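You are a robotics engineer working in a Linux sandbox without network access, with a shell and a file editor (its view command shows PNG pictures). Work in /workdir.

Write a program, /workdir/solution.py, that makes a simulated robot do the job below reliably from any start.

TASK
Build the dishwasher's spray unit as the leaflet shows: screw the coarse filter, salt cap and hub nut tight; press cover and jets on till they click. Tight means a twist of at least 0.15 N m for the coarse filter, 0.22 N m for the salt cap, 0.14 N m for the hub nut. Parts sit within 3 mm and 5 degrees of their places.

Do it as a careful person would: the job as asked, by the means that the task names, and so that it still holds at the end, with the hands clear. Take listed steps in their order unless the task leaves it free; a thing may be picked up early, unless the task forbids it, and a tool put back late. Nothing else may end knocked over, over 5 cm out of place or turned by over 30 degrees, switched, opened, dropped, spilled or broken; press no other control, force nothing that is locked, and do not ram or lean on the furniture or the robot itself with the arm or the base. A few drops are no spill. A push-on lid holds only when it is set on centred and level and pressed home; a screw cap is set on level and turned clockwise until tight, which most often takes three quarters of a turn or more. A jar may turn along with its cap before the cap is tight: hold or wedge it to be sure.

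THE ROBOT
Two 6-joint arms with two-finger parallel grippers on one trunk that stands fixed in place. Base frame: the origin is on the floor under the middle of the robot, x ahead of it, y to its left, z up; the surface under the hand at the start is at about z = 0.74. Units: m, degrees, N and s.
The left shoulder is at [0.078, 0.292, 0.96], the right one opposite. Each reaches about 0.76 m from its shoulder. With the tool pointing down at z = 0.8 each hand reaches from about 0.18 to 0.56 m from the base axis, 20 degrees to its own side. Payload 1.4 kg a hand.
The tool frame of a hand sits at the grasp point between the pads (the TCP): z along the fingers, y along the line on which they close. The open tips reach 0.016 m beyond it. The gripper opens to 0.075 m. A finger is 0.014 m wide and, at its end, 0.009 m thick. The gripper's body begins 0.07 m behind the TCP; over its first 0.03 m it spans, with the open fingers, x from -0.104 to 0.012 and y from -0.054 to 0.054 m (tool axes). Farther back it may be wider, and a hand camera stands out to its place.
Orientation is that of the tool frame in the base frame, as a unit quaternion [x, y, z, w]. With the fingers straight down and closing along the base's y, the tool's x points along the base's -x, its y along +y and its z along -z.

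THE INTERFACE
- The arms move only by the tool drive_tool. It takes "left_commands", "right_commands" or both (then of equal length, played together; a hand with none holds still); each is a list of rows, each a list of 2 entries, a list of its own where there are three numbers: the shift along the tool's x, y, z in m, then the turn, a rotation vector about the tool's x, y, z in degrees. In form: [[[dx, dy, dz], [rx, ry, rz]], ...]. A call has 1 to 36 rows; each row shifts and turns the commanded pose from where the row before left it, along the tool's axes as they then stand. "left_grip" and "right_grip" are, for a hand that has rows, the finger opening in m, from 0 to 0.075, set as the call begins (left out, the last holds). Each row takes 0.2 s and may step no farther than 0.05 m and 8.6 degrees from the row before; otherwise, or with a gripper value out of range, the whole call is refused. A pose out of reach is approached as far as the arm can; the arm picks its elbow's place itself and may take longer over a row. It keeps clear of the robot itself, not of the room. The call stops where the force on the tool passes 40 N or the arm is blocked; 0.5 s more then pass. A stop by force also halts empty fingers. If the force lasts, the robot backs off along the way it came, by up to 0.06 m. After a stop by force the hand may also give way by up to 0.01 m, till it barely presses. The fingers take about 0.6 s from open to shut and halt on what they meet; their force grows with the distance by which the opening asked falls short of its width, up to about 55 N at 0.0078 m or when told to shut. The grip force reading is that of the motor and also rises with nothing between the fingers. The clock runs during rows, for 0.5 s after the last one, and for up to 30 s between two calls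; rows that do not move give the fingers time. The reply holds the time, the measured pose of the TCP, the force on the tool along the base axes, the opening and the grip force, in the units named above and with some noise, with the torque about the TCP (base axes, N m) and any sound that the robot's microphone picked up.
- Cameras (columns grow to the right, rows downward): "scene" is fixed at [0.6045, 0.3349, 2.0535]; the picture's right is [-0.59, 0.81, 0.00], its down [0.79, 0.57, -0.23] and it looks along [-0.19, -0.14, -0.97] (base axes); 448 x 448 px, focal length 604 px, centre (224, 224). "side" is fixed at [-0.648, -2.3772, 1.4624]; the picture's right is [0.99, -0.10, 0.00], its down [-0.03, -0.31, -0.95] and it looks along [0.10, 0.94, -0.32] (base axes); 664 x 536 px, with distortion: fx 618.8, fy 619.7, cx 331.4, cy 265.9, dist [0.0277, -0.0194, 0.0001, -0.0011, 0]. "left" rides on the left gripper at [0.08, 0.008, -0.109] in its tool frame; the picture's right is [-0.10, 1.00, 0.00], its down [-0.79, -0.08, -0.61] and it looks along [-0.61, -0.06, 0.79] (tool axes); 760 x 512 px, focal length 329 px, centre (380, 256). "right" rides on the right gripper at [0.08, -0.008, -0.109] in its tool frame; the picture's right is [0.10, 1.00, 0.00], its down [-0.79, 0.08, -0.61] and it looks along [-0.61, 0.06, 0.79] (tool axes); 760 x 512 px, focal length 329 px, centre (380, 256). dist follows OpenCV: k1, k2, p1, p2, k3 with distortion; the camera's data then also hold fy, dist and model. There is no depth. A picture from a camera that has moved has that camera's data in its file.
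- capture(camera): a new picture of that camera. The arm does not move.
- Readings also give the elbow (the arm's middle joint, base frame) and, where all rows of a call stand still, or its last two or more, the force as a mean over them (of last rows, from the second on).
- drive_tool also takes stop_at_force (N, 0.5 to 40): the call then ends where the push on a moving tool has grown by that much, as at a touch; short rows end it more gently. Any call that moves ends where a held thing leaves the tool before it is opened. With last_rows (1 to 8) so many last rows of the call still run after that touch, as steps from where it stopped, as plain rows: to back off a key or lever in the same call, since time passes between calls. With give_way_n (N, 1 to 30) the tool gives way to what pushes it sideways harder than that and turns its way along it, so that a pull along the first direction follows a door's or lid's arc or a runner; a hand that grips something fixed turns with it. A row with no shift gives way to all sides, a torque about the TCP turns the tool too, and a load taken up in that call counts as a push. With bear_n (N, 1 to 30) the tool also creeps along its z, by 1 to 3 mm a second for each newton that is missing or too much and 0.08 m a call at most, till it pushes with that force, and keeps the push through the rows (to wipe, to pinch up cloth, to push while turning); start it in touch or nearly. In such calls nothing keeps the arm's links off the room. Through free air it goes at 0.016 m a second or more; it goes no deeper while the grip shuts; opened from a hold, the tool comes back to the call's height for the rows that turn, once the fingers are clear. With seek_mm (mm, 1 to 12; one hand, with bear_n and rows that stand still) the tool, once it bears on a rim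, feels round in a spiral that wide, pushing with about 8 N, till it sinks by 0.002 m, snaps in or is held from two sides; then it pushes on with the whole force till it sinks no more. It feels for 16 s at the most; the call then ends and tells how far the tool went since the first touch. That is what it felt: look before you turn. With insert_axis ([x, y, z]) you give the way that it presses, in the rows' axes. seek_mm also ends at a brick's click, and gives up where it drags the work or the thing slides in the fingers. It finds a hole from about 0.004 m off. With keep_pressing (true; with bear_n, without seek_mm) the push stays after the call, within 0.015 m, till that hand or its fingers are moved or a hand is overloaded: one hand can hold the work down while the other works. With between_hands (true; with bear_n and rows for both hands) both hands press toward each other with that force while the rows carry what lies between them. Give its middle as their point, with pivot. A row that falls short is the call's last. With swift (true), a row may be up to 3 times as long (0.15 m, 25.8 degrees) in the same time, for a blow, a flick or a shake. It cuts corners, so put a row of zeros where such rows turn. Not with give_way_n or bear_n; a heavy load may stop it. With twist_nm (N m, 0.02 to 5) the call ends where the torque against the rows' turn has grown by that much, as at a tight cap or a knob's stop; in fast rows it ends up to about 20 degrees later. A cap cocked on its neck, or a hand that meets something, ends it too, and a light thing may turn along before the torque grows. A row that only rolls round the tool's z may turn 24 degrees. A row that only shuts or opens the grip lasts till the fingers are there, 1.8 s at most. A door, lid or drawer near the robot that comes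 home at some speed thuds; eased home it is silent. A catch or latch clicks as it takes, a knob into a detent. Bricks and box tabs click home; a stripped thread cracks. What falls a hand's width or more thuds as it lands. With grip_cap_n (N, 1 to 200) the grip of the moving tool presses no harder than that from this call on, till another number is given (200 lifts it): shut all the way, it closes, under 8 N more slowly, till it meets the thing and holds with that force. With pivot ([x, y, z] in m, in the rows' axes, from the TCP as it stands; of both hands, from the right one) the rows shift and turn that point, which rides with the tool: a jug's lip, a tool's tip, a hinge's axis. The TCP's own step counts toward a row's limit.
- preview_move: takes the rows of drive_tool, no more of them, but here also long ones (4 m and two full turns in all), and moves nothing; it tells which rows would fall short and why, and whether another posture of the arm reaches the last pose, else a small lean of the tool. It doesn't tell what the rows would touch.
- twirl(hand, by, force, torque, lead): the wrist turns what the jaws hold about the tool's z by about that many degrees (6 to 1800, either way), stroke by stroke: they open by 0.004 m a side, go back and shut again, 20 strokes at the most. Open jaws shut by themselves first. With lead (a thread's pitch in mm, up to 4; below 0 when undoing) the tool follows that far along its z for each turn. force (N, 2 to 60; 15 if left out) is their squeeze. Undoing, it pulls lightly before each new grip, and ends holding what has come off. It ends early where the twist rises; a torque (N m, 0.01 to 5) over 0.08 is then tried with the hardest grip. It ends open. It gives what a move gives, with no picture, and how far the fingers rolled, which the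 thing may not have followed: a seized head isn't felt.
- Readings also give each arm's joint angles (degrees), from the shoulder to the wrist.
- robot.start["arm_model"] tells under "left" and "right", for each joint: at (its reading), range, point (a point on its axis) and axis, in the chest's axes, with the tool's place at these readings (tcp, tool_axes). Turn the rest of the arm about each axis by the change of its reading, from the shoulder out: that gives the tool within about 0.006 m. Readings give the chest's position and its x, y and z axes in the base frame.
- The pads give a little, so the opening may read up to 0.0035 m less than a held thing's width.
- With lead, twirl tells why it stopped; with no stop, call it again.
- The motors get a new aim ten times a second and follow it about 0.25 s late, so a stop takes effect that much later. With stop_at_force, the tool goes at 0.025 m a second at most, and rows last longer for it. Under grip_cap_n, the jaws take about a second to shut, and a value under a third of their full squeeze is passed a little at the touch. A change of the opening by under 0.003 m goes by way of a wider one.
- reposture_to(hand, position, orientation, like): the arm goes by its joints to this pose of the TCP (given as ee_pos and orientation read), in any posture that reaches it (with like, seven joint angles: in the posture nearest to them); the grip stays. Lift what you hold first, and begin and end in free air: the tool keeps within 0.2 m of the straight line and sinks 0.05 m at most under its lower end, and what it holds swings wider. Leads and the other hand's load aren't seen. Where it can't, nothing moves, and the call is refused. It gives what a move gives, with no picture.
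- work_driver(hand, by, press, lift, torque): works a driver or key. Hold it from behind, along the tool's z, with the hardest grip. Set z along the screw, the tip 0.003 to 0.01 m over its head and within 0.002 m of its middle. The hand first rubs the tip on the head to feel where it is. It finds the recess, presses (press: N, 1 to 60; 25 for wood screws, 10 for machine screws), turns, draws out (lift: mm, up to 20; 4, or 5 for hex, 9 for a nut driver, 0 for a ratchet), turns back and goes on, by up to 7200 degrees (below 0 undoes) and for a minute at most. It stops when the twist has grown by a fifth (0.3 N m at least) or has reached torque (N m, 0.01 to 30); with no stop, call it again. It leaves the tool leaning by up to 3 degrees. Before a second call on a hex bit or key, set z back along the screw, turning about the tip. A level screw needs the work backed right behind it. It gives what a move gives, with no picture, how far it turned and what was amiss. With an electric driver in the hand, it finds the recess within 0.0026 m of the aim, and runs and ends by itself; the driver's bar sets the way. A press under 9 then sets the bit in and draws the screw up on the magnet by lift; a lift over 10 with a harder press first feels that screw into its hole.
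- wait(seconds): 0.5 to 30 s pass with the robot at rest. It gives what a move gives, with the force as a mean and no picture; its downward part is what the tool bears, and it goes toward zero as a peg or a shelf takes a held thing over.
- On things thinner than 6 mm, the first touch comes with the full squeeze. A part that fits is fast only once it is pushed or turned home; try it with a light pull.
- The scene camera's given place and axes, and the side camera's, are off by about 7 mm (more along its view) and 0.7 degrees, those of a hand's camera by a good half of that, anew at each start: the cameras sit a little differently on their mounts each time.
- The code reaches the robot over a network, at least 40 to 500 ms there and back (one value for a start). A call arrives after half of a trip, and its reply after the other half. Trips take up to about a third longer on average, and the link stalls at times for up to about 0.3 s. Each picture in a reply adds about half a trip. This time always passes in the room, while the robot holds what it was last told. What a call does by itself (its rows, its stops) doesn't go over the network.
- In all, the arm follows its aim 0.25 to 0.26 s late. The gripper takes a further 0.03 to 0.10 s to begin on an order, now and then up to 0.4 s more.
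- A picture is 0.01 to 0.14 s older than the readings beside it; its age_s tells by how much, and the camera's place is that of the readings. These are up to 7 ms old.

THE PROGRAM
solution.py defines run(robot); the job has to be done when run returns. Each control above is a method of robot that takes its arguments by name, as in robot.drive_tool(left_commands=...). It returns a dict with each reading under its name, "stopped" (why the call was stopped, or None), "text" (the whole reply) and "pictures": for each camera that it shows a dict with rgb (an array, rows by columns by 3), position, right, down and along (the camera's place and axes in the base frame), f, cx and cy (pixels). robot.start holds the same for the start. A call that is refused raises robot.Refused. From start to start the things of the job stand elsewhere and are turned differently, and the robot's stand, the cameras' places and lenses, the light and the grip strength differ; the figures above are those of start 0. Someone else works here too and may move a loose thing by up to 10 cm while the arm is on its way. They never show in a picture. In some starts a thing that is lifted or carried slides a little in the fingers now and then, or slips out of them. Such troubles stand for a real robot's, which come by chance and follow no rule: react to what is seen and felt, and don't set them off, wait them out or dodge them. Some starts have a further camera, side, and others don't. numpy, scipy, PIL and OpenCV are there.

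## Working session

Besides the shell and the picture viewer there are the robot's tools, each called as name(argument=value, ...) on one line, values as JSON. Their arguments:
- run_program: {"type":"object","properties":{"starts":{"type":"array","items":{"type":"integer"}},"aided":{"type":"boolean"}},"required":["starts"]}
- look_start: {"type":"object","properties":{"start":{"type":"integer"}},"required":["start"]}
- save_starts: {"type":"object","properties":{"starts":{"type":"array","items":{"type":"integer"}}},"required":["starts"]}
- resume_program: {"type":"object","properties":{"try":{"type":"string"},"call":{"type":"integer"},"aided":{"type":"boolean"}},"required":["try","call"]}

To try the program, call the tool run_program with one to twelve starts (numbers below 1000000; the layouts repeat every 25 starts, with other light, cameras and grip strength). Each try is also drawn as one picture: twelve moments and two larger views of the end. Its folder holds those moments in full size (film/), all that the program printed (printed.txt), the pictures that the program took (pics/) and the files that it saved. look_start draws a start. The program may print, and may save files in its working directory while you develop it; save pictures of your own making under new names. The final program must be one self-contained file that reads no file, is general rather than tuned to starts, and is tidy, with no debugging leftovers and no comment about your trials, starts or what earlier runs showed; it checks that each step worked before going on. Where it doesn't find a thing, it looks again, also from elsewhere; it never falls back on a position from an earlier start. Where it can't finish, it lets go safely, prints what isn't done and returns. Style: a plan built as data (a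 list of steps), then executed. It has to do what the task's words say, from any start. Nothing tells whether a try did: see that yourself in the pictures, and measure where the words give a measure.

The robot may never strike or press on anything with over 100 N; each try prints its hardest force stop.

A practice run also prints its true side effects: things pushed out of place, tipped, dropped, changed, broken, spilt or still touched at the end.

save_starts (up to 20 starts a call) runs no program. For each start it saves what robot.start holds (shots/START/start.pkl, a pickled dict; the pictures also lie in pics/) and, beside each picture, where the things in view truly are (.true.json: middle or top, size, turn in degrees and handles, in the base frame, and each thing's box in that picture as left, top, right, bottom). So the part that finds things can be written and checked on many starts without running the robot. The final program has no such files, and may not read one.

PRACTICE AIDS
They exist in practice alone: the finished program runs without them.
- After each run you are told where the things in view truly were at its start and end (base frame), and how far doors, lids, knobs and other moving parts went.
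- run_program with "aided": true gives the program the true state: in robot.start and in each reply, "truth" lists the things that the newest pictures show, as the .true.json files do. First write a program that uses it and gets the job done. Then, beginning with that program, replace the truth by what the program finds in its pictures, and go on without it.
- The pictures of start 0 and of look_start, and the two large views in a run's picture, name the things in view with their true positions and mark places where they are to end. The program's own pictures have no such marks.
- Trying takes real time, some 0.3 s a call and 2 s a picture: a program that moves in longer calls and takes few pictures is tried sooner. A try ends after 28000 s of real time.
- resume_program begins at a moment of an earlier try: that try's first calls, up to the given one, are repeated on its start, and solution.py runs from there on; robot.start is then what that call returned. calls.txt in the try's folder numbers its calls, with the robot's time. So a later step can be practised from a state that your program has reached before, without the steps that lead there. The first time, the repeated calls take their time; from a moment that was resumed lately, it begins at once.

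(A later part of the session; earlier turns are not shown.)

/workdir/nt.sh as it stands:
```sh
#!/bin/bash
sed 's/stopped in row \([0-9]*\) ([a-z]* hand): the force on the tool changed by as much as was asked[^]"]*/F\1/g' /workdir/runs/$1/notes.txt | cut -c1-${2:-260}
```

```bash
cd /workdir; cat src/skills.py src/main.py src/devhooks.py
```

```text
# ---------------------------------------------------------------- choosing how to carry a part

@dataclass
class Carry:
    """One arm takes a part from where it lies (turned as in source) to a target, holding it so."""
    cost: float
    arm: Arm
    grip: Grip
    hold: np.ndarray
    bite: np.ndarray = None   # how the fingers first meet the part
    swing: float = 0          # by how much the hand can turn it at the target
    source: np.ndarray = None
    target: np.ndarray = None


NO_CARRY = Carry(NEVER, None, None, None)


def holds(arms, grips, tilts, swings=(0,), stiffness=0.0):
    """All ways to hold a part, the plainest first."""
    found = [Carry(max(abs(tilt) / 5, stiffness * tilt ** 2) + grip.risk + (swings[0] - swing) / 40,
                   arm, grip, hold_for(grip, yaw, tilt), hold_for(grip, yaw, tilt, grip.roll), swing)
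             for grip in grips for tilt in tilts for yaw in grip.yaws or (0,) for swing in swings for arm in arms]
    return sorted(found, key=lambda carry: carry.cost)


def taking(carry, part, things):
    """The carry with the best way to pick the part up from among the other things."""
    sources = part.pose[None] if carry.grip.yaws else part.pose @ YAWS
    costs = pick_costs(carry.arm, part.kind, sources, carry.grip, carry.bite, things + [(part.kind.shape, part.pose)])
    for tool in part.shunned:
        costs += 8 * (np.linalg.norm(difference(sources @ carry.bite, tool) * np.repeat((20, 3), 3), axis=1) < 1)
    return replace(carry, cost=carry.cost + costs.min(), source=sources[costs.argmin()])


def leaving(carry, targets, rise, things):
    """The carry with the best of these places to bring the part down on."""
    costs = place_costs(carry.arm, targets, carry.grip, carry.hold, rise, things, carry.swing)
    return replace(carry, cost=carry.cost + costs.min(), target=targets[costs.argmin()])


def cheapest(carries, complete, count=1, most=NEVER):
    """The cheapest possible ones of some carries, given in the order of their own cost, once each is completed."""
    found = []
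    for carry in carries:
        if carry.cost > (found[count - 1].cost if len(found) >= count else most):
            break
        found = sorted(found + [done for done in [complete(carry)] if done.cost < most], key=lambda done: done.cost)
    return found[:count]


def ease_of(arms, part, things):
    """The cost of the best way to pick a part up at all."""
    return (cheapest(holds(arms, part.kind.fetch_grips, TILTS), lambda carry: taking(carry, part, things)) or [NO_CARRY])[0].cost


def fetches_of(arms, part, things):
    """The best ways to pick a part up with each hand at each tilt, since a tilted hand reaches farther."""
    groups = [holds([arm], part.kind.fetch_grips, (tilt,)) for arm in arms for tilt in TILTS]
    found = [cheapest(group, lambda carry: taking(carry, part, things), 3 if part.kind.period else 1, 90) for group in groups]
    return sorted(sum(found, []), key=lambda carry: carry.cost)


def relay(part, fetches, mounts, things, later):
    """The best of the fetches, with a free place on the bench from which one of the mounts can take the part among the later things."""
    nearest = BENCH_EDGE + min(part.kind.radius, 0.03) + 0.012
    spots = pose(np.stack(np.meshgrid(np.arange(nearest, 0.26, 0.02), np.arange(-0.36, 0.37, 0.02), 0), -1).reshape(-1, 3))
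    places = spots[:, None] @ YAWS[::2 if part.kind.radius > 0.05 else 3]
    room = np.array([gaps(turns, part.kind.spheres, things, -1).min(1) for turns in np.swapaxes(places, 0, 1)[:None if part.kind.radius > 0.05 else 1]]).T
    places, room = places[room.max(1) > 0.007], room[room.max(1) > 0.007]
    crowding = 5 * (1 - room / 0.04) + 1500 * np.maximum(0.012 - room, 0) + NEVER * (room < 0.007)
    best = NO_CARRY
    varied = {(mount.arm, round(heading(mount.hold)) % 360, mount.hold[2, 2] > -0.9): mount for mount in reversed(mounts)}
    mounts = [(mount, strain(mount.arm, places @ mount.hold)) for mount in sorted(varied.values(), key=lambda mount: mount.cost) if len(places)]
    for fetch, (mount, strains) in product(fetches, mounts):
        def total(leave, take, crowding):
            leave, take = (costs.reshape(len(crowding), -1) for costs in (leave, take))
            return fetch.cost + mount.cost + crowding + leave + (take if mount.grip.yaws else take.min(1, keepdims=True))
        if fetch.cost + mount.cost > best.cost - 2:
            continue
        bounds = total(strain(fetch.arm, places @ fetch.hold), strains, crowding).min(1)
        for rows in np.array_split(np.argsort(bounds), len(bounds) // 8 + 1):
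            if bounds[rows[0]] > best.cost - 4:
                break
            near = places[rows].reshape(-1, 4, 4)
            costs = total(place_costs(fetch.arm, near, fetch.grip, fetch.hold, 0.04, things),
                          pick_costs(mount.arm, part.kind, near, mount.grip, mount.hold, later), crowding[rows])
            if costs.min() < best.cost:
                best = replace(fetch, cost=costs.min(), target=near[costs.argmin()])
    return best


def choose(arms, part, mounts, things, fresh):
    """How to bring a part to one of the mounts, or else to a place from where that is easier. Also whether it is the former."""
    if not mounts:
        raise Failure("no hand can reach its place")
    direct = (cheapest(mounts, lambda carry: taking(carry, part, things)) or [NO_CARRY])[0]
    if direct.cost < mounts[0].cost + 8:
        return direct, True
    fetches = fetches_of(arms, part, things)
    fetch = relay(part, fetches, mounts, things, things)
    if fresh and fetches and fetches[0].cost > 6 and min(direct.cost, fetch.cost) > mounts[0].cost + fetches[0].cost + 14:
        nearer = relay(part, fetches, holds(arms, part.kind.grips[:1], (0,)), things, things)
        fetch = nearer if nearer.cost + 10 < fetch.cost else fetch
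    if min(direct.cost, fetch.cost) >= NEVER:
        raise Failure("no hand can bring it to its place")
    return (direct, True) if direct.cost < fetch.cost + 4 else (fetch, False)


def trailing(path, part):
    """Where a part stands after a cup has drawn it along these points."""
    return pose((path[-1] - (CUP_BORE - part.kind.radius) * unit(path[-1] - path[-2])) * (1, 1, 0))


def rakings(arms, cup, part, things, later):
    """The ways to set a cup over a part and draw it out to where a hand can take it. Their targets are the cup's whole path."""
    play = CUP_BORE - part.kind.radius
    rim = np.c_[cup.kind.shape.edges[::3, :3] + SKIM * Z, np.zeros(len(cup.kind.shape.edges[::3]))]
    body = np.vstack([rim, (0, 0, 0.004, part.kind.radius)])
    ways = turned(YAWS[:, :3, :3], X)

    def room(points):
        clear = gaps(pose(points.reshape(-1, 3)), body, things, -1).min(1)
        return np.minimum(clear, points.reshape(-1, 3)[:, 0] - BENCH_EDGE - 0.012).reshape(points.shape[:-1])

    grid = np.stack(np.meshgrid(*[np.arange(-0.026, 0.0261, 0.001)] * 2, 0), -1).reshape(-1, 3)
    drops, starts = part.pose[:3, 3] + np.array([unit(grid) * np.minimum(np.linalg.norm(grid, axis=1), play - 0.0015)[:, None], grid])
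    first = np.minimum(np.minimum(room(drops), room(starts)), 0.006) - 0.03 * np.linalg.norm(grid, axis=1)
    drops, starts, first = (values[np.argsort(-first)[:600:3]] for values in (drops, starts, first))
    bends = starts[:, None, None] + ways[::5, None] * np.arange(0.015, 0.26, 0.015)[:, None]
    least = np.minimum(np.minimum.accumulate(np.array([room(points) for points in bends]), 2), first[:, None, None])
    way, length = np.nonzero(least.max(0) > 0.001)
    start = least.argmax(0)[way, length]
    ends = bends[start, way, length][:, None, None] + ways[::5, None] * np.array([[0.025], [0.05]])
    then = np.minimum(np.minimum.accumulate(room(ends), 2), least[start, way, length][:, None, None])
    bend, ends = np.nonzero(then > 0.001)[0], ends[then > 0.001]
    paths = np.stack([drops[start][bend], starts[start][bend], bends[start, way, length][bend], ends], 1)
    costs = 20 * np.linalg.norm(np.diff(paths, axis=1), axis=2).sum(1) - 600 * then[then > 0.001] - 100 * room(ends)
    tried = []
    for path in paths[np.argsort(costs)]:
        end = trailing(path, part)
        if len(tried) < 90 and all(np.linalg.norm(end[:3, 3] - other) > 0.015 for other in tried):
            tried.append(end[:3, 3])
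            if cheapest(holds(arms, part.kind.grips, (0, -7, 14, -14, 21, 34)), lambda carry: taking(carry, Part(part.kind, end), later), most=10):
                stops = np.array([*path, path[0] + 0.11 * Z, path[0] + 0.05 * Z, *np.linspace(path[1], path[2], 4)[1:3]]) + SKIM * Z
                places = pose(stops, YAWS[::2, None, :3, :3])

                def along(carry):
                    costs = cost_of(carry.arm, places @ carry.hold, carry.grip.opening, things)
                    return replace(carry, cost=carry.cost + costs.min(), target=places[costs.argmin(), :4])
                found = cheapest(holds(arms, cup.kind.grips, TILTS), along, 8, most=20)
                if found:
                    return found
    return []


# ---------------------------------------------------------------- gripping and setting down

SQUEEZE = 35   # N


class Hands(Workplace):
    """Gripping, carrying and setting down."""

    def hover(self, part, carry):
        """Brings the hand to just before a part, as wide open as there is room for."""
        tool = part.pose @ carry.bite @ pose(-HOVER * Z)
        roomy = gaps(tool[None], hand_spheres(OPEN), self.scene.things()).min() > 0.008
        self.travel(carry.arm, tool, OPEN if roomy else carry.grip.opening)

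    def locate(self, part, carry):
        """Looks at a loose part and its neighbours from near by, and leaves the hand before it."""
        arm, view, before = carry.arm, None, part.pose
        if screened(part.pose @ carry.bite @ pose(-HOVER * Z) @ arm.mount(), part.kind, part.pose, self.scene.things(part)) > 0.25:
            view = self.facing(arm, part.pose[:3, 3], 0.13, range(0, 360, 15), part)
        self.hover(part, carry) if view is None else self.travel(arm, view)
        picture = self.picture(arm, self.look(arm))
        part.pose = self.scene.recognise(picture, part, before, 0.25)[0]
        if part.pose is None or np.linalg.norm(part.pose[:3, 3] - before[:3, 3]) > 0.008:
            self.scene.update(picture)
            raise Failure("it is not where it was")
        note("located", part.kind.name, mm(part.pose, before))
        snap("at", picture, [(part.kind.shape, part.pose)], 1, (130, 30, 630, 380))
        if view is not None:
            self.hover(part, carry)

    def close_on(self, part, carry):
        """Goes down along the fingers and grips a part."""
        arm, grip, goal = carry.arm, carry.grip, part.pose @ carry.bite
        above = (part.kind.face - grip.height + 0.006) / -goal[2, 2]
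        for back, pace, force, tolerance in (0.05, 0.012, 20, 0.0015), (above, 0.012, 15, 0.001), (0, 0.005, 10, 0.0006):
            if not arm.approach(goal @ pose(-back * Z), pace, force, tolerance, grip.opening) and back < 0.05:
                note("blocked", back, mm(arm.tool, goal), mm(arm.tool), arm.force)
                raise Failure("the fingers met something beside it")
        note("down", mm(arm.tool, goal))
        arm.grip = grip
        arm.call([STILL], 0, grip_cap_n=SQUEEZE)
        note("shut", arm.width, arm.reply[arm.hand + "_gripper_force"], mm(arm.tool, goal))
        if not arm.gripping:
            arm.call([STILL], grip.opening)
            raise Failure("the fingers did not close on it")
        off = apply(inverse(arm.tool), apply(part.pose, (*grip.xy, grip.height)))[1]
        arm.part, arm.hold = part, carry.hold @ inverse(goal) @ arm.tool @ pose(off * Y)

    def pick(self, part, carry):
        arm, part.pose = carry.arm, carry.source
        note("=====", part.kind.name, "%.1f" % carry.cost, arm.hand, carry.grip, "tilt %.0f" % np.degrees(np.arccos(-carry.hold[2, 2])), carry.swing, mm(carry.source), np.round(carry.target[..., :3, 3] * 1000))
        part.shunned += (part.pose @ carry.bite,)
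        self.locate(part, carry)
        self.close_on(part, carry)
        part.pose, part.loose = None, False
        shift = sidestep(arm, hand_spheres(arm.width), self.load(arm), self.scene.things())
        if shift.any():
            arm.go(shifted(arm.tool, shift + 0.003 * Z), 0.006, stop_at_force=12)
        arm.go(shifted(arm.tool, 0.03 * Z), 0.008)
        note("lifted", arm.width, shift, said(arm.reply))
        self.check_grip(arm)

    def check_grip(self, arm):
        if not arm.gripping:
            raise Failure("it slipped from the fingers")

    def check_hold(self, arm):
        """Looks where the part sits in the fingers, also if it has slid. Returns the picture."""
        self.check_grip(arm)
        kind, picture = arm.part.kind, self.picture(arm, self.look(arm))
        near, far = (picture.fit(kind.shape, arm.held, reframed(spread(shift, turns), arm.tool[:3, :3]), reach=reach) for shift, turns, reach in (
            ((2, 0.6, 0.8), (0.5, 1, 1 * bool(kind.period)), 10), ((4, 1, 4), (1.5, 5, 3 * bool(kind.period)), 22)))
        fit = far if far.count > 1.15 * near.count + 2 else near
        note("in hand %.2f %d / %.2f %d" % (near.share, near.count, far.share, far.count), *(mm(inverse(arm.tool) @ f.pose, inverse(arm.hold)) for f in (near, far)))
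        if fit.good(0.55):
            arm.hold = inverse(fit.pose) @ arm.tool
        snap("held", picture, [(kind.shape, arm.held)], 1, (130, 30, 630, 380))
        return picture

    def release(self, arm):
        """Opens the fingers and draws them back."""
        arm.relax()
        arm.call([STILL], arm.grip.opening)
        arm.part = None
        arm.go(arm.tool @ pose(-0.02 * Z), 0.008)
        arm.go(shifted(arm.tool, 0.03 * Z), 0.015)

    def lay_aside(self, arm, target):
        part = arm.part
        self.travel(arm, shifted(target, 0.03 * Z) @ arm.hold)
        self.check_hold(arm)
        arm.go(shifted(target, 0.008 * Z) @ arm.hold, stop_at_force=12)
        arm.push(arm.held[2, 3], 6)
        note("aside", said(arm.reply), mm(arm.held, target))
        self.check_grip(arm)
        part.pose, part.loose = pose(arm.held[:3, 3] * (1, 1, 0), turn(Z, heading(arm.held))), True
        self.release(arm)

    def put_down(self, arm):
        """Lays the held part on any free place of the bench."""
        things = self.scene.things()
        for drop in 0, 0.003, 0.008:
            carry = Carry(0, arm, arm.grip, shifted(arm.hold, drop * Z))
            spot = relay(arm.part, [carry], [carry], things, things).target
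            if spot is not None:
                return self.lay_aside(arm, spot)
        raise Failure("there is no free place for it")

    def fetch(self, part, uses):
        """Takes a part in hand for one of the carries that uses() lists, by way of other places on the bench if need be."""
        for moves in range(4):
            carry, direct = choose(self.arms, part, uses(), self.scene.things(part), not moves)
            self.pick(part, carry)
            if direct:
                return carry
            self.lay_aside(carry.arm, carry.target)
        raise Failure("no hand can bring it to its place")

    def rake(self, cup, part, uses):
        """Sets the cup over a part that the fingers cannot get at, draws it out and puts the cup back."""
        carry = self.fetch(cup, uses)
        arm, path = carry.arm, carry.target[:, :3, 3]
        self.travel(arm, shifted(carry.target[0], 0.11 * Z) @ arm.hold)
        self.check_hold(arm)
        points = [path[0] + 0.06 * Z, path[0] + 0.015 * Z, path[0], *np.linspace(path[1], path[2], int(np.linalg.norm(path[2] - path[1]) / 0.03) + 2), path[3]]
        for point in points:
            goal = pose(point, carry.target[0, :3, :3]) @ arm.hold
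            there = arm.approach(goal, 0.005, 10, 0.001)
            note("rake", there, np.round(point * 1000), mm(arm.tool, goal), arm.force)
            self.check_grip(arm)
            if not there:
                raise Failure("the cup is held up")
        part.pose = trailing(path, part)
        arm.go(shifted(arm.tool, -0.004 * unit(path[3] - path[2])))
        arm.go(shifted(arm.tool, 0.03 * Z), 0.006)
        self.put_down(arm)


def run(robot):
    job, open_steps = Job(robot), list(PLAN)
    try:
        job.survey(job.scene.parts, job.calibrate())
        while open_steps:
            job.do(open_steps[0])
            del open_steps[0]
        print("The spray unit is built.")
    except (Failure, robot.Refused) as trouble:
        print(f"Gave up at '{open_steps[0]}': {trouble}.")
        print("Not done:", ", ".join(str(step) for step in open_steps if step.part or step is PLAN[-1]))
    job.withdraw()


# ---------------------------------------------------------------- development only
import os, pickle, time
np.set_printoptions(precision=2, suppress=True, linewidth=200)
_dev = {"calls": 0, "out": None, "t": 0}
def note(*a):
    if _dev["out"] is None: _dev["out"] = open("notes.txt", "w")
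    _dev["out"].write(f"[{_dev['calls']} {_dev['t']:.0f}s] " + " ".join(map(str, a)) + "\n"); _dev["out"].flush()
def mm(T, B=None):
    return np.round(difference(T, pose() if B is None else B) * ([1000] * 3 + [57.3] * 3), 1)
class Counting:
    def __init__(self, robot, start): self._r, self.start, self.Refused = robot, start, robot.Refused
    def __getattr__(self, name):
        def call(**k):
            _dev["calls"] += 1
            r = getattr(self._r, name)(**k); _dev["t"] = r.get("time_s", _dev["t"]); _dev["last"] = r
            if r.get("stopped") and "as much as" not in r["stopped"] and "amount asked" not in r["stopped"]: note("STOP", r["stopped"])
            return r
        return call
def checkpoint(w, tag):
    st = dict(start=w.robot.start, calls=_dev["calls"], tag=tag, place=w.calibration.place, parts=[{k: v for k, v in vars(p).items() if k != "kind"} for p in w.scene.parts],
              arms=[dict(errors=a.errors, leaning=a.leaning, mount_offsets=a.mount_offsets, hold=a.hold, parked=a.parked, grip=vars(a.grip) if hasattr(a,"grip") else None) for a in w.arms],
              held=[w.scene.parts.index(a.part) if a.part else None for a in w.arms], sightings=[w.calibration.sightings[a] for a in w.arms])
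    st["start"] = {k: ({n: {q: u for q, u in p.items() if q != "rgb"} for n, p in v.items()} if k == "pictures" else v) for k, v in st["start"].items()}
    pickle.dump(st, open(f"state_{_dev['calls']:04d}.pkl", "wb")); note("checkpoint", tag)
def begin(robot, cls):
    """-> workplace, tag of the checkpoint resumed from (None for a fresh start)"""
    if robot.start["time_s"] < 0.01: return cls(Counting(robot, robot.start)), None
    st = pickle.load(open(open("/workdir/tmp/resume.txt").read().strip(), "rb")); _dev["calls"] = st["calls"]
    w = cls(Counting(robot, st["start"])); w.calibration.place = st["place"]; w.scene.fixed[3] = TRUNK, inverse(w.calibration.tub)
    for p, d in zip(w.scene.parts, st["parts"]): vars(p).update(d)
    for a, d, h, s in zip(w.arms, st["arms"], st["held"], st["sightings"]):
        vars(a).update(d); a.grip = d.get("grip") and Grip(**d["grip"]); a.calibrate(a.errors, w.calibration.tub); a.part = None if h is None else w.scene.parts[h]; w.calibration.sightings[a] = s
    r = w.robot.wait(seconds=0.5)
    for a in w.arms: a.read(r)
    return w, st["tag"]
def snap(name, picture, items, z=2, box=(180, 60, 580, 380)):
    im = cv2.resize(np.clip(picture.rgb[:, :, ::-1], 0, 255).astype('uint8'), None, fx=z, fy=z, interpolation=cv2.INTER_CUBIC)
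    for k, (shape, at) in enumerate(items):
        for u in picture.edges(shape, at, [o for o in items if o[1] is not at])[2]: cv2.circle(im, np.int32(((u + .5) * z - .5) * 16), 12, [(0, 255, 0), (255, 0, 255), (0, 255, 255)][k % 3], -1, cv2.LINE_AA, 4)
    cv2.imwrite(f"v{_dev['calls']:04d}_{name}.jpg", im[box[1] * z:box[3] * z, box[0] * z:box[2] * z], [1, 90])
def said(r):
    return [l[:150] for l in r["text"].splitlines() if not l.startswith(("left", "right", "chest", "time_s", "head pan"))]
_look = Workplace.look
def _logged(self, arm, *a, **k):
    shot = _look(self, arm, *a, **k)
    pickle.dump(dict(shot={n: v for n, v in shot.items() if n != "rgb"}, camera=arm.tool @ arm.mount(), mount=arm.mount(), width=arm.width, tub=self.calibration.tub, hand=arm.hand, errors=[a.errors for a in self.arms], placed=[(MOUNTS.index(s), self.scene.parts.index(p)) for s, p in self.placed.items() if p in self.scene.parts], sum=int(shot["rgb"].sum()),
                     poses=[p.pose for p in self.scene.parts], loose=[p.loose for p in self.scene.parts], held=self.scene.parts.index(arm.part) if arm.part else None, hold=arm.hold), open(f"look_{_dev['calls']:04d}.pkl", "wb"))
    return shot
Workplace.look = _logged
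```

```bash
cd /workdir; cat src/mount.py
```

```text
# ---------------------------------------------------------------- the plan

@dataclass(frozen=True)
class Step:
    """A part goes on a base, at a point of it. The heights are those of the part's foot in the base's frame."""
    action: str          # lay, press or screw a part; or make_room, or align
    part: str = ""
    xy: tuple = (0, 0)
    clear: float = 0.0   # above this nothing is in its way
    entry: float = 0.0   # here it meets the close fit
    seat: float = 0.0    # here it is home
    slack: float = 0.0   # it is surely in the fit when it is no higher than this over its seat
    yaws: tuple = ()
    torque: float = 0.0
    pitch: float = 0.0
    base: str = "tub"

    def __str__(self):
        return f"{self.action.replace('_', ' ')} {self.part or self.base}"


PLAN = [
    Step("lay", "drain valve", DRAIN, FLOOR, FLOOR, 0.041, 0.006),
    Step("press", "pump cover", DRAIN, 0.063, 0.063, 0.055, 0.006),
    Step("lay", "mesh plate", (0, 0.050), POST_TOP, SHOULDER, DECK, 0.0035, yaws=(-90,)),
    Step("make_room", base="on the bench"),
    Step("lay", "fine filter", SUMP, 0.079, 0.079, 0.020, 0.012),
    Step("screw", "coarse filter", SUMP, 0.086, 0.086, 0.0455, 0.007, torque=0.15, pitch=0.004),
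    Step("lay", "salt seal", NECK, NECK_TOP, NECK_TOP, DECK, 0.008),
    Step("screw", "salt cap", NECK, NECK_TOP, NECK_TOP, 0.080, 0.011, torque=0.22, pitch=0.003),
    Step("lay", "bearing washer", (0, 0), POST_TOP, POST_TOP, SHOULDER, 0.010),
    Step("lay", "spray arm", (0, 0), POST_TOP, POST_TOP, 0.104, 0.008, yaws=(90, -90)),
    Step("screw", "hub nut", (0, 0), POST_TOP, POST_TOP, 0.120, 0.013, torque=0.14, pitch=0.002),
    Step("align", base="spray arm"),
    *(Step("press", jet, (end * peg, 0), PEG_TOP, PEG_TOP, BLADE_TOP, 0.003, base="spray arm")
      for jet, peg, ends in zip(("orange jet", "white jet"), PEGS, ((1, -1), (-1, 1))) for end in ends),
    Step("align", base="spray arm")]
MOUNTS = [step for step in PLAN if step.part]


# ---------------------------------------------------------------- mounting

PATIENCE = 8   # mishaps in one step


class Job(Hands):
    """Carries out the steps of the plan."""

    def __init__(self, robot):
        super().__init__(robot)
        self.placed = {}   # the part that sits in each step's fit

    def base(self, step):
        """The shape and pose of what a step's part goes on."""
        if step.base == "tub":
            return TUB, pose()
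        earlier = next(other for other in MOUNTS if other.part == step.base)
        return KINDS[step.base].shape, self.placed[earlier].pose if earlier in self.placed else self.seats(earlier)[0]

    def seats(self, step):
        turns = pose(rotation=turn(Z, np.array(step.yaws, float))) if step.yaws else YAWS
        return self.base(step)[1] @ pose((*step.xy, step.seat)) @ turns

    def around(self, step, part):
        """The things that will stand around a part when its step has come."""
        earlier = [other for other in MOUNTS[:MOUNTS.index(step)] if other.part != step.part and other not in self.placed]
        gone = [other for before in earlier for other in self.scene.named(before.part)]
        return self.scene.things(part, *gone) + [(KINDS[other.part].shape, self.seats(other)[0]) for other in earlier]

    def mounts(self, step, part, seats=None, helper=NO_CARRY):
        """The ways in which a hand can hold a part to mount it, the best first; the helper is what the other hand does meanwhile."""
        seats, things = shifted(self.seats(step) if seats is None else seats, 0.003 * Z), self.around(step, part)
        things += [(HAND, helper.source @ helper.hold)] if helper.arm else []
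        swings = (0,) if not step.pitch else (195,) if part.kind.period else (195, 150, 110, 70)
        carries = holds([arm for arm in self.arms if arm is not helper.arm], [grip for grip in part.kind.grips if grip.mounts],
                        (0, 10, 20) if step.pitch else (0, 10, -10, 20, 34, 43), swings, 1 / 55)
        return cheapest(carries, lambda carry: leaving(carry, seats, step.clear - step.seat + 0.012, things), 40)

    def steadying(self, step, arm):
        """The best way for a hand to hold the spray arm at the end opposite a step's peg."""
        grips = [Grip(width, 0.003, ACROSS, (-np.sign(step.xy[0]) * x, 0), risk=risk) for x, width, risk in ((0.13, 0.027, 0), (0.105, 0.0315, 2))]
        things = self.scene.things(self.scene.blade) + [(Shape(tubes=[(*self.seats(step)[0, :2, 3], 0, 0.09, 0.19, 0.5)]), pose())]
        return (cheapest(holds([arm], grips, TILTS), lambda carry: taking(carry, self.scene.blade, things)) or [NO_CARRY])[0]

    def pair(self, step, part):
        """The spray arm spins and rocks under a jet unless it is held. Turns it to where one hand can do that, and returns how."""
        now, least, best = heading(self.scene.blade.pose), NEVER, (0, NO_CARRY)
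        for change, arm in product((0, 180, 90, -90, 45, -45, 135, -135), self.arms):
            if least > 14 * bool(change):
                self.spin(now + change)
                helper = self.steadying(step, arm)
                cost = 8 * bool(change) + helper.cost + (self.mounts(step, part, helper=helper) or [NO_CARRY])[0].cost
                least, best = (cost, (change, helper)) if cost < least else (least, best)
        self.spin(now)
        note("pair", "%.1f" % least, best[0], best[1].arm and best[1].arm.hand)
        if best[0]:
            self.turn_blade(now + best[0], 360, 8)
        return best[1]

    def steady(self, step, arm):
        """Takes hold of the spray arm for a jet."""
        for _ in range(3):
            carry, before = self.steadying(step, arm), heading(self.scene.blade.pose)
            if carry.arm:
                self.hover(self.scene.blade, carry)
                seen = self.refit(self.picture(arm, self.look(arm)), step, self.obstacles(arm))
                if seen is not None and abs(wrap(heading(self.scene.blade.pose) - before)) < 6:
                    return self.close_on(self.scene.blade, carry)
        raise Failure("the spray arm cannot be held")

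    def spin(self, degrees):
        """Notes that the spray arm, with the jets on it, now points that way."""
        change = pose(rotation=turn(Z, degrees - heading(self.scene.blade.pose)))
        for step, part in self.placed.items():
            if "spray arm" in (step.part, step.base):
                part.pose = change @ part.pose

    def make_room(self, _):
        """Moves each part now that would be hard to take by the time of its step."""
        cup = self.scene.named(CUP)[0]
        self.survey([part for part in self.scene.parts if part.loose])
        for step in {step.part: step for step in MOUNTS if step not in self.placed}.values():
            for part in (part for part in self.scene.named(step.part) if part.pose is not None):
                later = self.around(step, part)
                then = ease_of(self.arms, part, later)
                now = ease_of(self.arms, part, self.scene.things(part)) if then > 12 else then

                def uses():
                    return rakings(self.arms, cup, part, self.scene.things(part, cup), self.around(step, part))
                if now > 22 and part.kind.radius < 0.02 and cup.pose is not None and uses():
                    self.rake(cup, part, uses)
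                elif now < then - 4:
                    fetch = relay(part, fetches_of(self.arms, part, self.scene.things(part)), self.mounts(step, part), self.scene.things(part), later)
                    if fetch.arm:
                        self.pick(part, fetch)
                        self.lay_aside(fetch.arm, fetch.target)

    def refit(self, picture, step, others):
        """The pose of a step's base as this picture shows it, or None. Keeps track of the spray arm, which spins freely."""
        shape, at = self.base(step)
        doubt, others = spread(1, (0.3, 0.3, 0.2 if shape is TUB else 2)), [thing for thing in others if thing[0] is not shape]
        fit = picture.fit(shape, at, doubt, others, reach=4)
        if shape is not TUB and not fit.good(0.75, 26):
            starts = at @ pose(rotation=turn(Z, np.arange(-90, 90, 1.5)))
            start = max(starts, key=lambda at: picture.sweep(shape, at, 3, others)[0] * min(len(picture.edges(shape, at, others)[0]), 80))
            fit = picture.fit(shape, start, doubt, others, reach=4)
        note("base %.2f %d" % (fit.share, fit.count), mm(fit.pose, at))
        if not fit.good(0.7, 40) and not fit.good(0.8, 26):
            return at if shape is TUB else None
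        if shape is not TUB:
            self.spin(heading(fit.pose))
        return fit.pose

    def present(self, arm, step, spot, helper):
        """Brings the held part to just over a spot of its base, by what the camera shows of both. Returns its seat."""
        for _ in range(3):
            over = shifted(self.base(step)[1] @ spot, (step.clear - step.seat + 0.012) * Z)
            self.travel(arm, over @ arm.hold)
            if helper and not helper.part:
                self.steady(step, helper)
            picture = self.check_hold(arm)
            base = self.refit(picture, step, self.obstacles(arm) + [(arm.part.kind.shape, arm.held)])
            if base is not None and np.linalg.norm((base @ spot - arm.held)[:2, 3]) < 0.012:
                break
        else:
            raise Failure("its place is not to be seen")
        snap("over", picture, [(arm.part.kind.shape, arm.held), (self.base(step)[0], base)], 1, (130, 30, 630, 380))
        seat = base @ spot
        for height, tolerance in (step.clear, 0.002), (step.entry, 0.0004):
            arm.approach(shifted(seat, (height - step.seat + 0.0025) * Z) @ arm.hold, 0.005, 8, tolerance)
        note("presented", mm(arm.held, seat))
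        return seat

    def feel(self, arm, goal):
        """Bears lightly toward a pose a little way down, and circles till the hand sinks to it. Returns whether it has."""
        arm.go(goal, 0.003)
        for radius in 0.001, 0.0015, 0.002, 0.003, None:
            short = arm.tool[2, 3] - goal[2, 3]
            note("felt", radius, mm(arm.tool, goal), arm.force)
            if short < 0.0025 or not radius:
                return short < 0.0025
            circle = turned(turn(Z, np.arange(0, 721, 45.0)), radius * X)
            arm.follow(arm.aim(shifted(goal, np.vstack([circle, 0 * X]) + short * Z)))

    def lower(self, arm, step, seat):
        """Lowers the held part into its fit. Returns whether it went in."""
        def gap():
            return arm.held[2, 3] - seat[2, 3]
        depth = step.entry - step.seat
        if depth > step.slack + 0.005 and not self.feel(arm, shifted(seat, (depth - 0.006) * Z) @ arm.hold):
            return False
        for force in 8, 12, 12, 12:
            before = gap()
            arm.push(max(before, 0), force)
            note("lowered", force, said(arm.reply), mm(arm.held, seat), arm.force)
            self.check_grip(arm)
            if gap() < (0.002 if step.action == "lay" else step.slack) or before - gap() < 0.001 and gap() < step.slack:
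                return True
            if before - gap() < 0.001 and not self.feel(arm, shifted(seat, (gap() - 0.006) * Z) @ arm.hold):
                break
        return gap() < step.slack

    def press(self, arm):
        """Presses the held part on till it clicks."""
        for force in 15, 20, 25, 30:
            if not clicked(arm.sounds):
                arm.push(0.004, force)
                note("pressed", force, said(arm.reply), arm.force)
        return clicked(arm.sounds)

    def stroke(self, arm, degrees, pace, bear=0.0, **options):
        """Turns the held part clockwise, with the command that much lower. Returns how far, and whether it was stopped."""
        before, angles = heading(arm.tool), np.linspace(0, degrees, int(abs(degrees) / pace) + 2)[1:]
        tools = pose(arm.held[:3, 3], turn(Z, -angles)) @ pose(-arm.held[:3, 3]) @ arm.tool
        stopped = arm.follow(arm.aim(shifted(tools, -np.minimum(0.002 * np.arange(1, len(angles) + 1), bear)[:, None] * Z)), **options)
        self.check_grip(arm)
        return (before - heading(arm.tool) + 20) % 360 - 20, bool(stopped)

    def regrip(self, arm, degrees, foot):
        """Lets go of a part on its thread and takes it again with the hand turned back."""
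        arm.relax()
        held, lift = pose(foot, turn(Z, heading(arm.held))), 0.016 * bool(arm.part.kind.period) * Z
        arm.call([STILL], arm.grip.opening)
        ways = shifted(held, lift) @ pose(rotation=turn(Z, degrees * eased(degrees, 8)[:, 0])) @ arm.hold
        arm.go(shifted(held, lift) @ arm.hold, 0.008)
        arm.follow(arm.aim(ways))
        if lift.any():
            arm.settle(ways[-1], 0.001, 4)
            arm.go(shifted(ways[-1], -lift), 0.005, stop_at_force=8)
        arm.settle(shifted(ways[-1], -lift), 0.001, 4)
        arm.call([STILL], 0)
        self.check_grip(arm)

    def screw(self, arm, step, seat, swing):
        """Runs the held part down its thread in long strokes, and goes on in small steps till the twist is well over the one asked."""
        period, rise = arm.part.kind.period, np.clip(arm.held[2, 3] - seat[2, 3], 0, step.slack)
        done, total, snug, twists = 0.0, 0.0, False, []
        arm.call([STILL], 0, grip_cap_n=200)
        for _ in range(150):
            if done > swing - 12:
                self.regrip(arm, period or done, seat[:3, 3] + max(0.001, rise - step.pitch * total / 360) * Z)
                done -= period or done
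                note("regripped", arm.width, mm(arm.held, seat))
            if snug:
                went = self.stroke(arm, 2, 1.1)[0]
                twists.append(arm.twist)
                snug = len(twists) < 4 or max(twists[-2:]) > 0.13
            else:
                went, snug = self.stroke(arm, swing - done, 6, 0.005, twist_nm=0.12)
                snug, twists = snug or arm.twist > 0.2, []
            done, total = done + went, total + went
            note("turned %.0f" % total, snug, mm(arm.held, seat)[:3], arm.force, arm.reply[arm.hand + "_moment"], arm.sounds)
            if len(twists) > 1 and min(twists[-2:]) > step.torque + 0.17:
                return
            if total > 360 * (step.slack / step.pitch + 1):
                break
        raise Failure("it does not get tight")

    def sighted(self, picture, step, part):
        """Where a picture shows a part that was put in its fit, or None."""
        seat = inverse(self.base(step)[1]) @ part.pose
        base = self.refit(picture, step, self.obstacles(self.busy))
        if base is None:
            return None
        doubt = spread((2, 2, 4 if step.pitch else 2), (1, 1, 3 * bool(part.kind.period)))
        fit = picture.fit(part.kind.shape, base @ seat, doubt, self.scene.things(part), reach=12 if step.pitch else 6)
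        note("mounted %.2f %d" % (fit.share, fit.count), mm(fit.pose, base @ seat))
        snap("done", picture, [(part.kind.shape, fit.pose), (self.base(step)[0], base)], 1, (130, 30, 630, 380))
        return self.base(step)[1] @ inverse(base) @ fit.pose if fit.good(0.45) else None

    def inspect(self, step):
        """Whether a step's part sits home, and where it is. If it shows from none of three sides, it is taken for lost."""
        arm, part, last = self.busy, self.placed[step], None
        for yaws in None, range(0, 360, 15), range(-60, 61, 15):
            view = yaws and self.facing(arm, part.pose[:3, 3], 0.1 if yaws.start else 0.13, yaws, part)
            if view is not None:
                self.travel(arm, view)
            found = self.sighted(self.picture(arm, self.look(arm)), step, part)
            if found is not None and found[2, 3] < part.pose[2, 3] + 0.004:
                return True, found
            last = last if found is None else found
        if last is None:
            part.pose, part.loose = None, True
            del self.placed[step]
            raise Failure("it has not stayed in its place")
        return False, last

    def take(self, step):
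        """Fetches a part for a step. Returns the carry, and the hand that is to help, if any."""
        parts = [part for part in self.scene.named(step.part) if part.loose]
        self.survey(parts)
        parts = [part for part in parts if part.pose is not None]
        if not parts:
            raise Missing("it is nowhere to be seen")
        part = min(parts, key=lambda part: np.linalg.norm(part.pose[:3, 3] - self.seats(step)[0, :3, 3]))
        helper = NO_CARRY if step.base == "tub" else self.pair(step, part)
        return self.fetch(part, lambda: self.mounts(step, part, helper=helper)), helper.arm

    def retake(self, step, found):
        """Grips a part again that was found partly in its fit. Returns the carry."""
        part = self.placed[step]
        seat, xy = part.pose, (part.pose if step.pitch else found)[:2, 3]
        carries = self.mounts(step, part, pose(seat[None, :3, 3], turn(Z, heading(found))) if part.kind.period else None)
        if not carries:
            raise Failure("no hand can take it again")
        part.pose = pose((*xy, found[2, 3]), carries[0].target[:3, :3])
        try:
            self.hover(part, carries[0])
            self.close_on(part, carries[0])
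        finally:
            part.pose = seat
        return carries[0]

    def insert(self, step, carry, helper=None):
        """Lowers the held part into its fit, and presses it home if it is to click. Returns its seat."""
        arm, spot = carry.arm, inverse(self.base(step)[1]) @ shifted(carry.target, -0.003 * Z)
        for _ in range(4):
            depth = self.base(step)[1][2, 3] + step.clear - arm.held[2, 3]
            if depth > -0.01 and np.linalg.norm((self.base(step)[1] @ spot - arm.held)[:2, 3]) < 0.015:
                arm.go(shifted(arm.tool, (depth + 0.016) * Z), 0.005)
            seat = self.present(arm, step, spot, helper)
            arm.sounds.clear()
            if self.lower(arm, step, seat) and (step.action != "press" or self.press(arm)):
                self.placed[step], arm.part.pose = arm.part, pose(apply(self.base(step)[1], (*step.xy, step.seat)), turn(Z, heading(seat)))
                return seat
        raise Failure("it does not go home")

    def mount(self, step):
        """Puts a step's part in its place, or goes on with one that is partly there."""
        if step not in self.placed:
            carry, helper = self.take(step)
            seat = self.insert(step, carry, helper)
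        else:
            home, found = self.inspect(step)
            if home and not step.pitch:
                return
            carry, seat = self.retake(step, found), self.placed[step].pose
            if not step.pitch:
                self.placed.pop(step).pose = None
                self.insert(step, carry)
        try:
            if step.pitch:
                self.screw(carry.arm, step, seat, carry.swing)
        finally:
            if step.pitch:
                self.placed[step].pose[:3, :3] = turn(Z, heading(carry.arm.held))
            for arm in carry.arm, self.other(carry.arm):
                if arm.part:
                    self.release(arm)
        self.busy = carry.arm
        if not self.inspect(step)[0]:
            raise Failure("it does not sit home")

    def turn_blade(self, goal, period, tolerance):
        """Turns the spray arm on its post, by its hub, till it points that way."""
        blade = self.scene.blade
        for _ in range(8):
            before, things = heading(blade.pose), self.scene.things(blade)
            swing = np.clip(wrap(before - goal, period), -95, 95)
            carries = cheapest(holds(self.arms, blade.kind.grips[:1], (0, 10, 20), (swing,)), lambda carry: leaving(carry, blade.pose[None], 0.05, things))
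            if not carries:
                break
            arm = carries[0].arm
            self.hover(blade, carries[0])
            if self.refit(self.picture(arm, self.look(arm)), PLAN[-1], self.scene.things()) is None:
                continue
            error = wrap(heading(blade.pose) - goal, period)
            note("align", error)
            if abs(error) < tolerance:
                return
            if abs(wrap(heading(blade.pose) - before)) < 10:
                swing += wrap(heading(blade.pose) - before)
                self.close_on(blade, carries[0])
                self.stroke(arm, swing, 3)
                arm.settle(pose(blade.pose[:3, 3], turn(Z, heading(blade.pose) - swing)) @ arm.hold, 0.0005, 4)
                self.spin(heading(arm.held))
                self.release(arm)
        raise Failure("the spray arm cannot be turned")

    def align(self, _):
        self.turn_blade(90, 180, 1.5)

    def recover(self, arm):
        """Frees a hand after a mishap."""
        arm.relax()
        part = arm.part
        if part in self.placed.values():
            self.release(arm)
        elif part and arm.gripping:
            arm.go(shifted(arm.tool, 0.06 * Z), 0.008, stop_at_force=15)
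            self.put_down(arm)
        elif part:
            part.pose, part.loose, arm.part = None, True, None
        if arm.tool[2, 3] < 0.15:
            arm.go(arm.tool @ pose(-0.04 * Z), 0.01, stop_at_force=15)

    def do(self, step):
        """Carries out a step, and tries again after a mishap."""
        patience = PATIENCE
        while patience > 0:
            try:
                for arm in self.arms if patience < PATIENCE else ():
                    self.recover(arm)
                if patience == PATIENCE - 3:
                    self.look_afresh()
                return self.mount(step) if step.part else getattr(self, step.action)(step)
            except Failure as failure:
                note("FAILURE", step, failure)
                patience -= 3 if isinstance(failure, Missing) else 1
                if patience <= 0 and step.action != "make_room":
                    raise

    def withdraw(self):
        """Sets down whatever the hands still hold and takes them clear of the work."""
        for action, arm in product((self.recover, self.park), self.arms):
            try:
                action(arm)
            except (Failure, self.robot.Refused) as trouble:
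                print(f"The {arm.hand} hand could not withdraw: {trouble}.")


def clicked(sounds):
    """Whether the last thing heard of a catch was that it took."""
    return [sound for sound in sounds if sound in ("snap", "click", "pop")][-1:] in (["snap"], ["click"])
```

```bash
cd /workdir; cat f.sh; grep -n "FAIL\|STOP\|blocked" runs/037_*/notes.txt | cut -c1-230; cat ed.py
```

```text
f () 
{ 
    bash nt.sh $1 210 | awk -F'[][ ]' -v a=$2 -v b=$3 '$2>=a && $2<=b' | grep -v "^\[[0-9]* [0-9]*s\] \(down\|shut\|lifted\|located\|survey\|look\)" | sed 's/Grip(.*roll=\([-0-9]*\))/r\1/' | cut -c1-170
}
g () 
{ 
    bash nt.sh $1 210 | awk -F'[][ ]' -v a=$2 -v b=$3 '$2>=a && $2<=b' | grep -v "^\[[0-9]* [0-9]*s\] \(survey\|look\)" | sed 's/Grip(.*roll=\([-0-9]*\))/r\1/' | cut -c1-170
}
runs/037_start112/notes.txt:191:[397 769s] FAILURE lay salt seal it does not go home
runs/037_start113/notes.txt:57:[122 253s] FAILURE lay mesh plate no free way for the left hand
runs/037_start113/notes.txt:67:[144 293s] FAILURE lay mesh plate no free way for the left hand
runs/037_start113/notes.txt:152:[331 610s] FAILURE screw salt cap it is not where it was
runs/037_start114/notes.txt:182:[462 820s] STOP stopped in row 9 (left hand): the held thing left the tool; the commanded pose is now the measured one
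runs/037_start114/notes.txt:183:[462 820s] FAILURE lay spray arm the left hand was stopped on its way: stopped in row 9 (left hand): the held thing left the tool; the commanded pose is now the measured one
runs/037_start114/notes.txt:192:[477 849s] STOP stopped in row 9 (left hand): the held thing left the tool; the commanded pose is now the measured one
runs/037_start114/notes.txt:193:[477 849s] FAILURE lay spray arm the left hand was stopped on its way: stopped in row 9 (left hand): the held thing left the tool; the commanded pose is now the measured one
runs/037_start114/notes.txt:294:[748 1393s] FAILURE press orange jet the fingers did not close on it
runs/037_start115/notes.txt:82:[204 360s] FAILURE screw coarse filter it is not where it was
runs/037_start115/notes.txt:290:[691 1329s] FAILURE press orange jet the fingers did not close on it
runs/037_start115/notes.txt:294:[697 1345s] FAILURE press orange jet it is not where it was
runs/037_start119/notes.txt:294:[705 1422s] STOP stopped in row 1 (left hand): the force on the tool passed its limit at 40 N (the readings are from after the stop); the commanded pose is now the measured one
runs/037_start119/notes.txt:296:[706 1423s] FAILURE press orange jet the fingers did not close on it
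runs/037_start123/notes.txt:100:[224 462s] FAILURE lay fine filter no free way for the right hand
def sub(f,a,b,n=1):
    f=f if '/' in f or f.endswith('.py') else f'src/{f}.py'
    s=open(f).read(); assert a in s,(f,a); open(f,'w').write(s.replace(a,b) if n==0 else s.replace(a,b,n))
def between(f,a,b,new):
    f=f if '/' in f or f.endswith('.py') else f'src/{f}.py'
    s=open(f).read(); i=s.index(a); j=s.index(b,i) if b else len(s); open(f,'w').write(s[:i]+new+s[j:])
```

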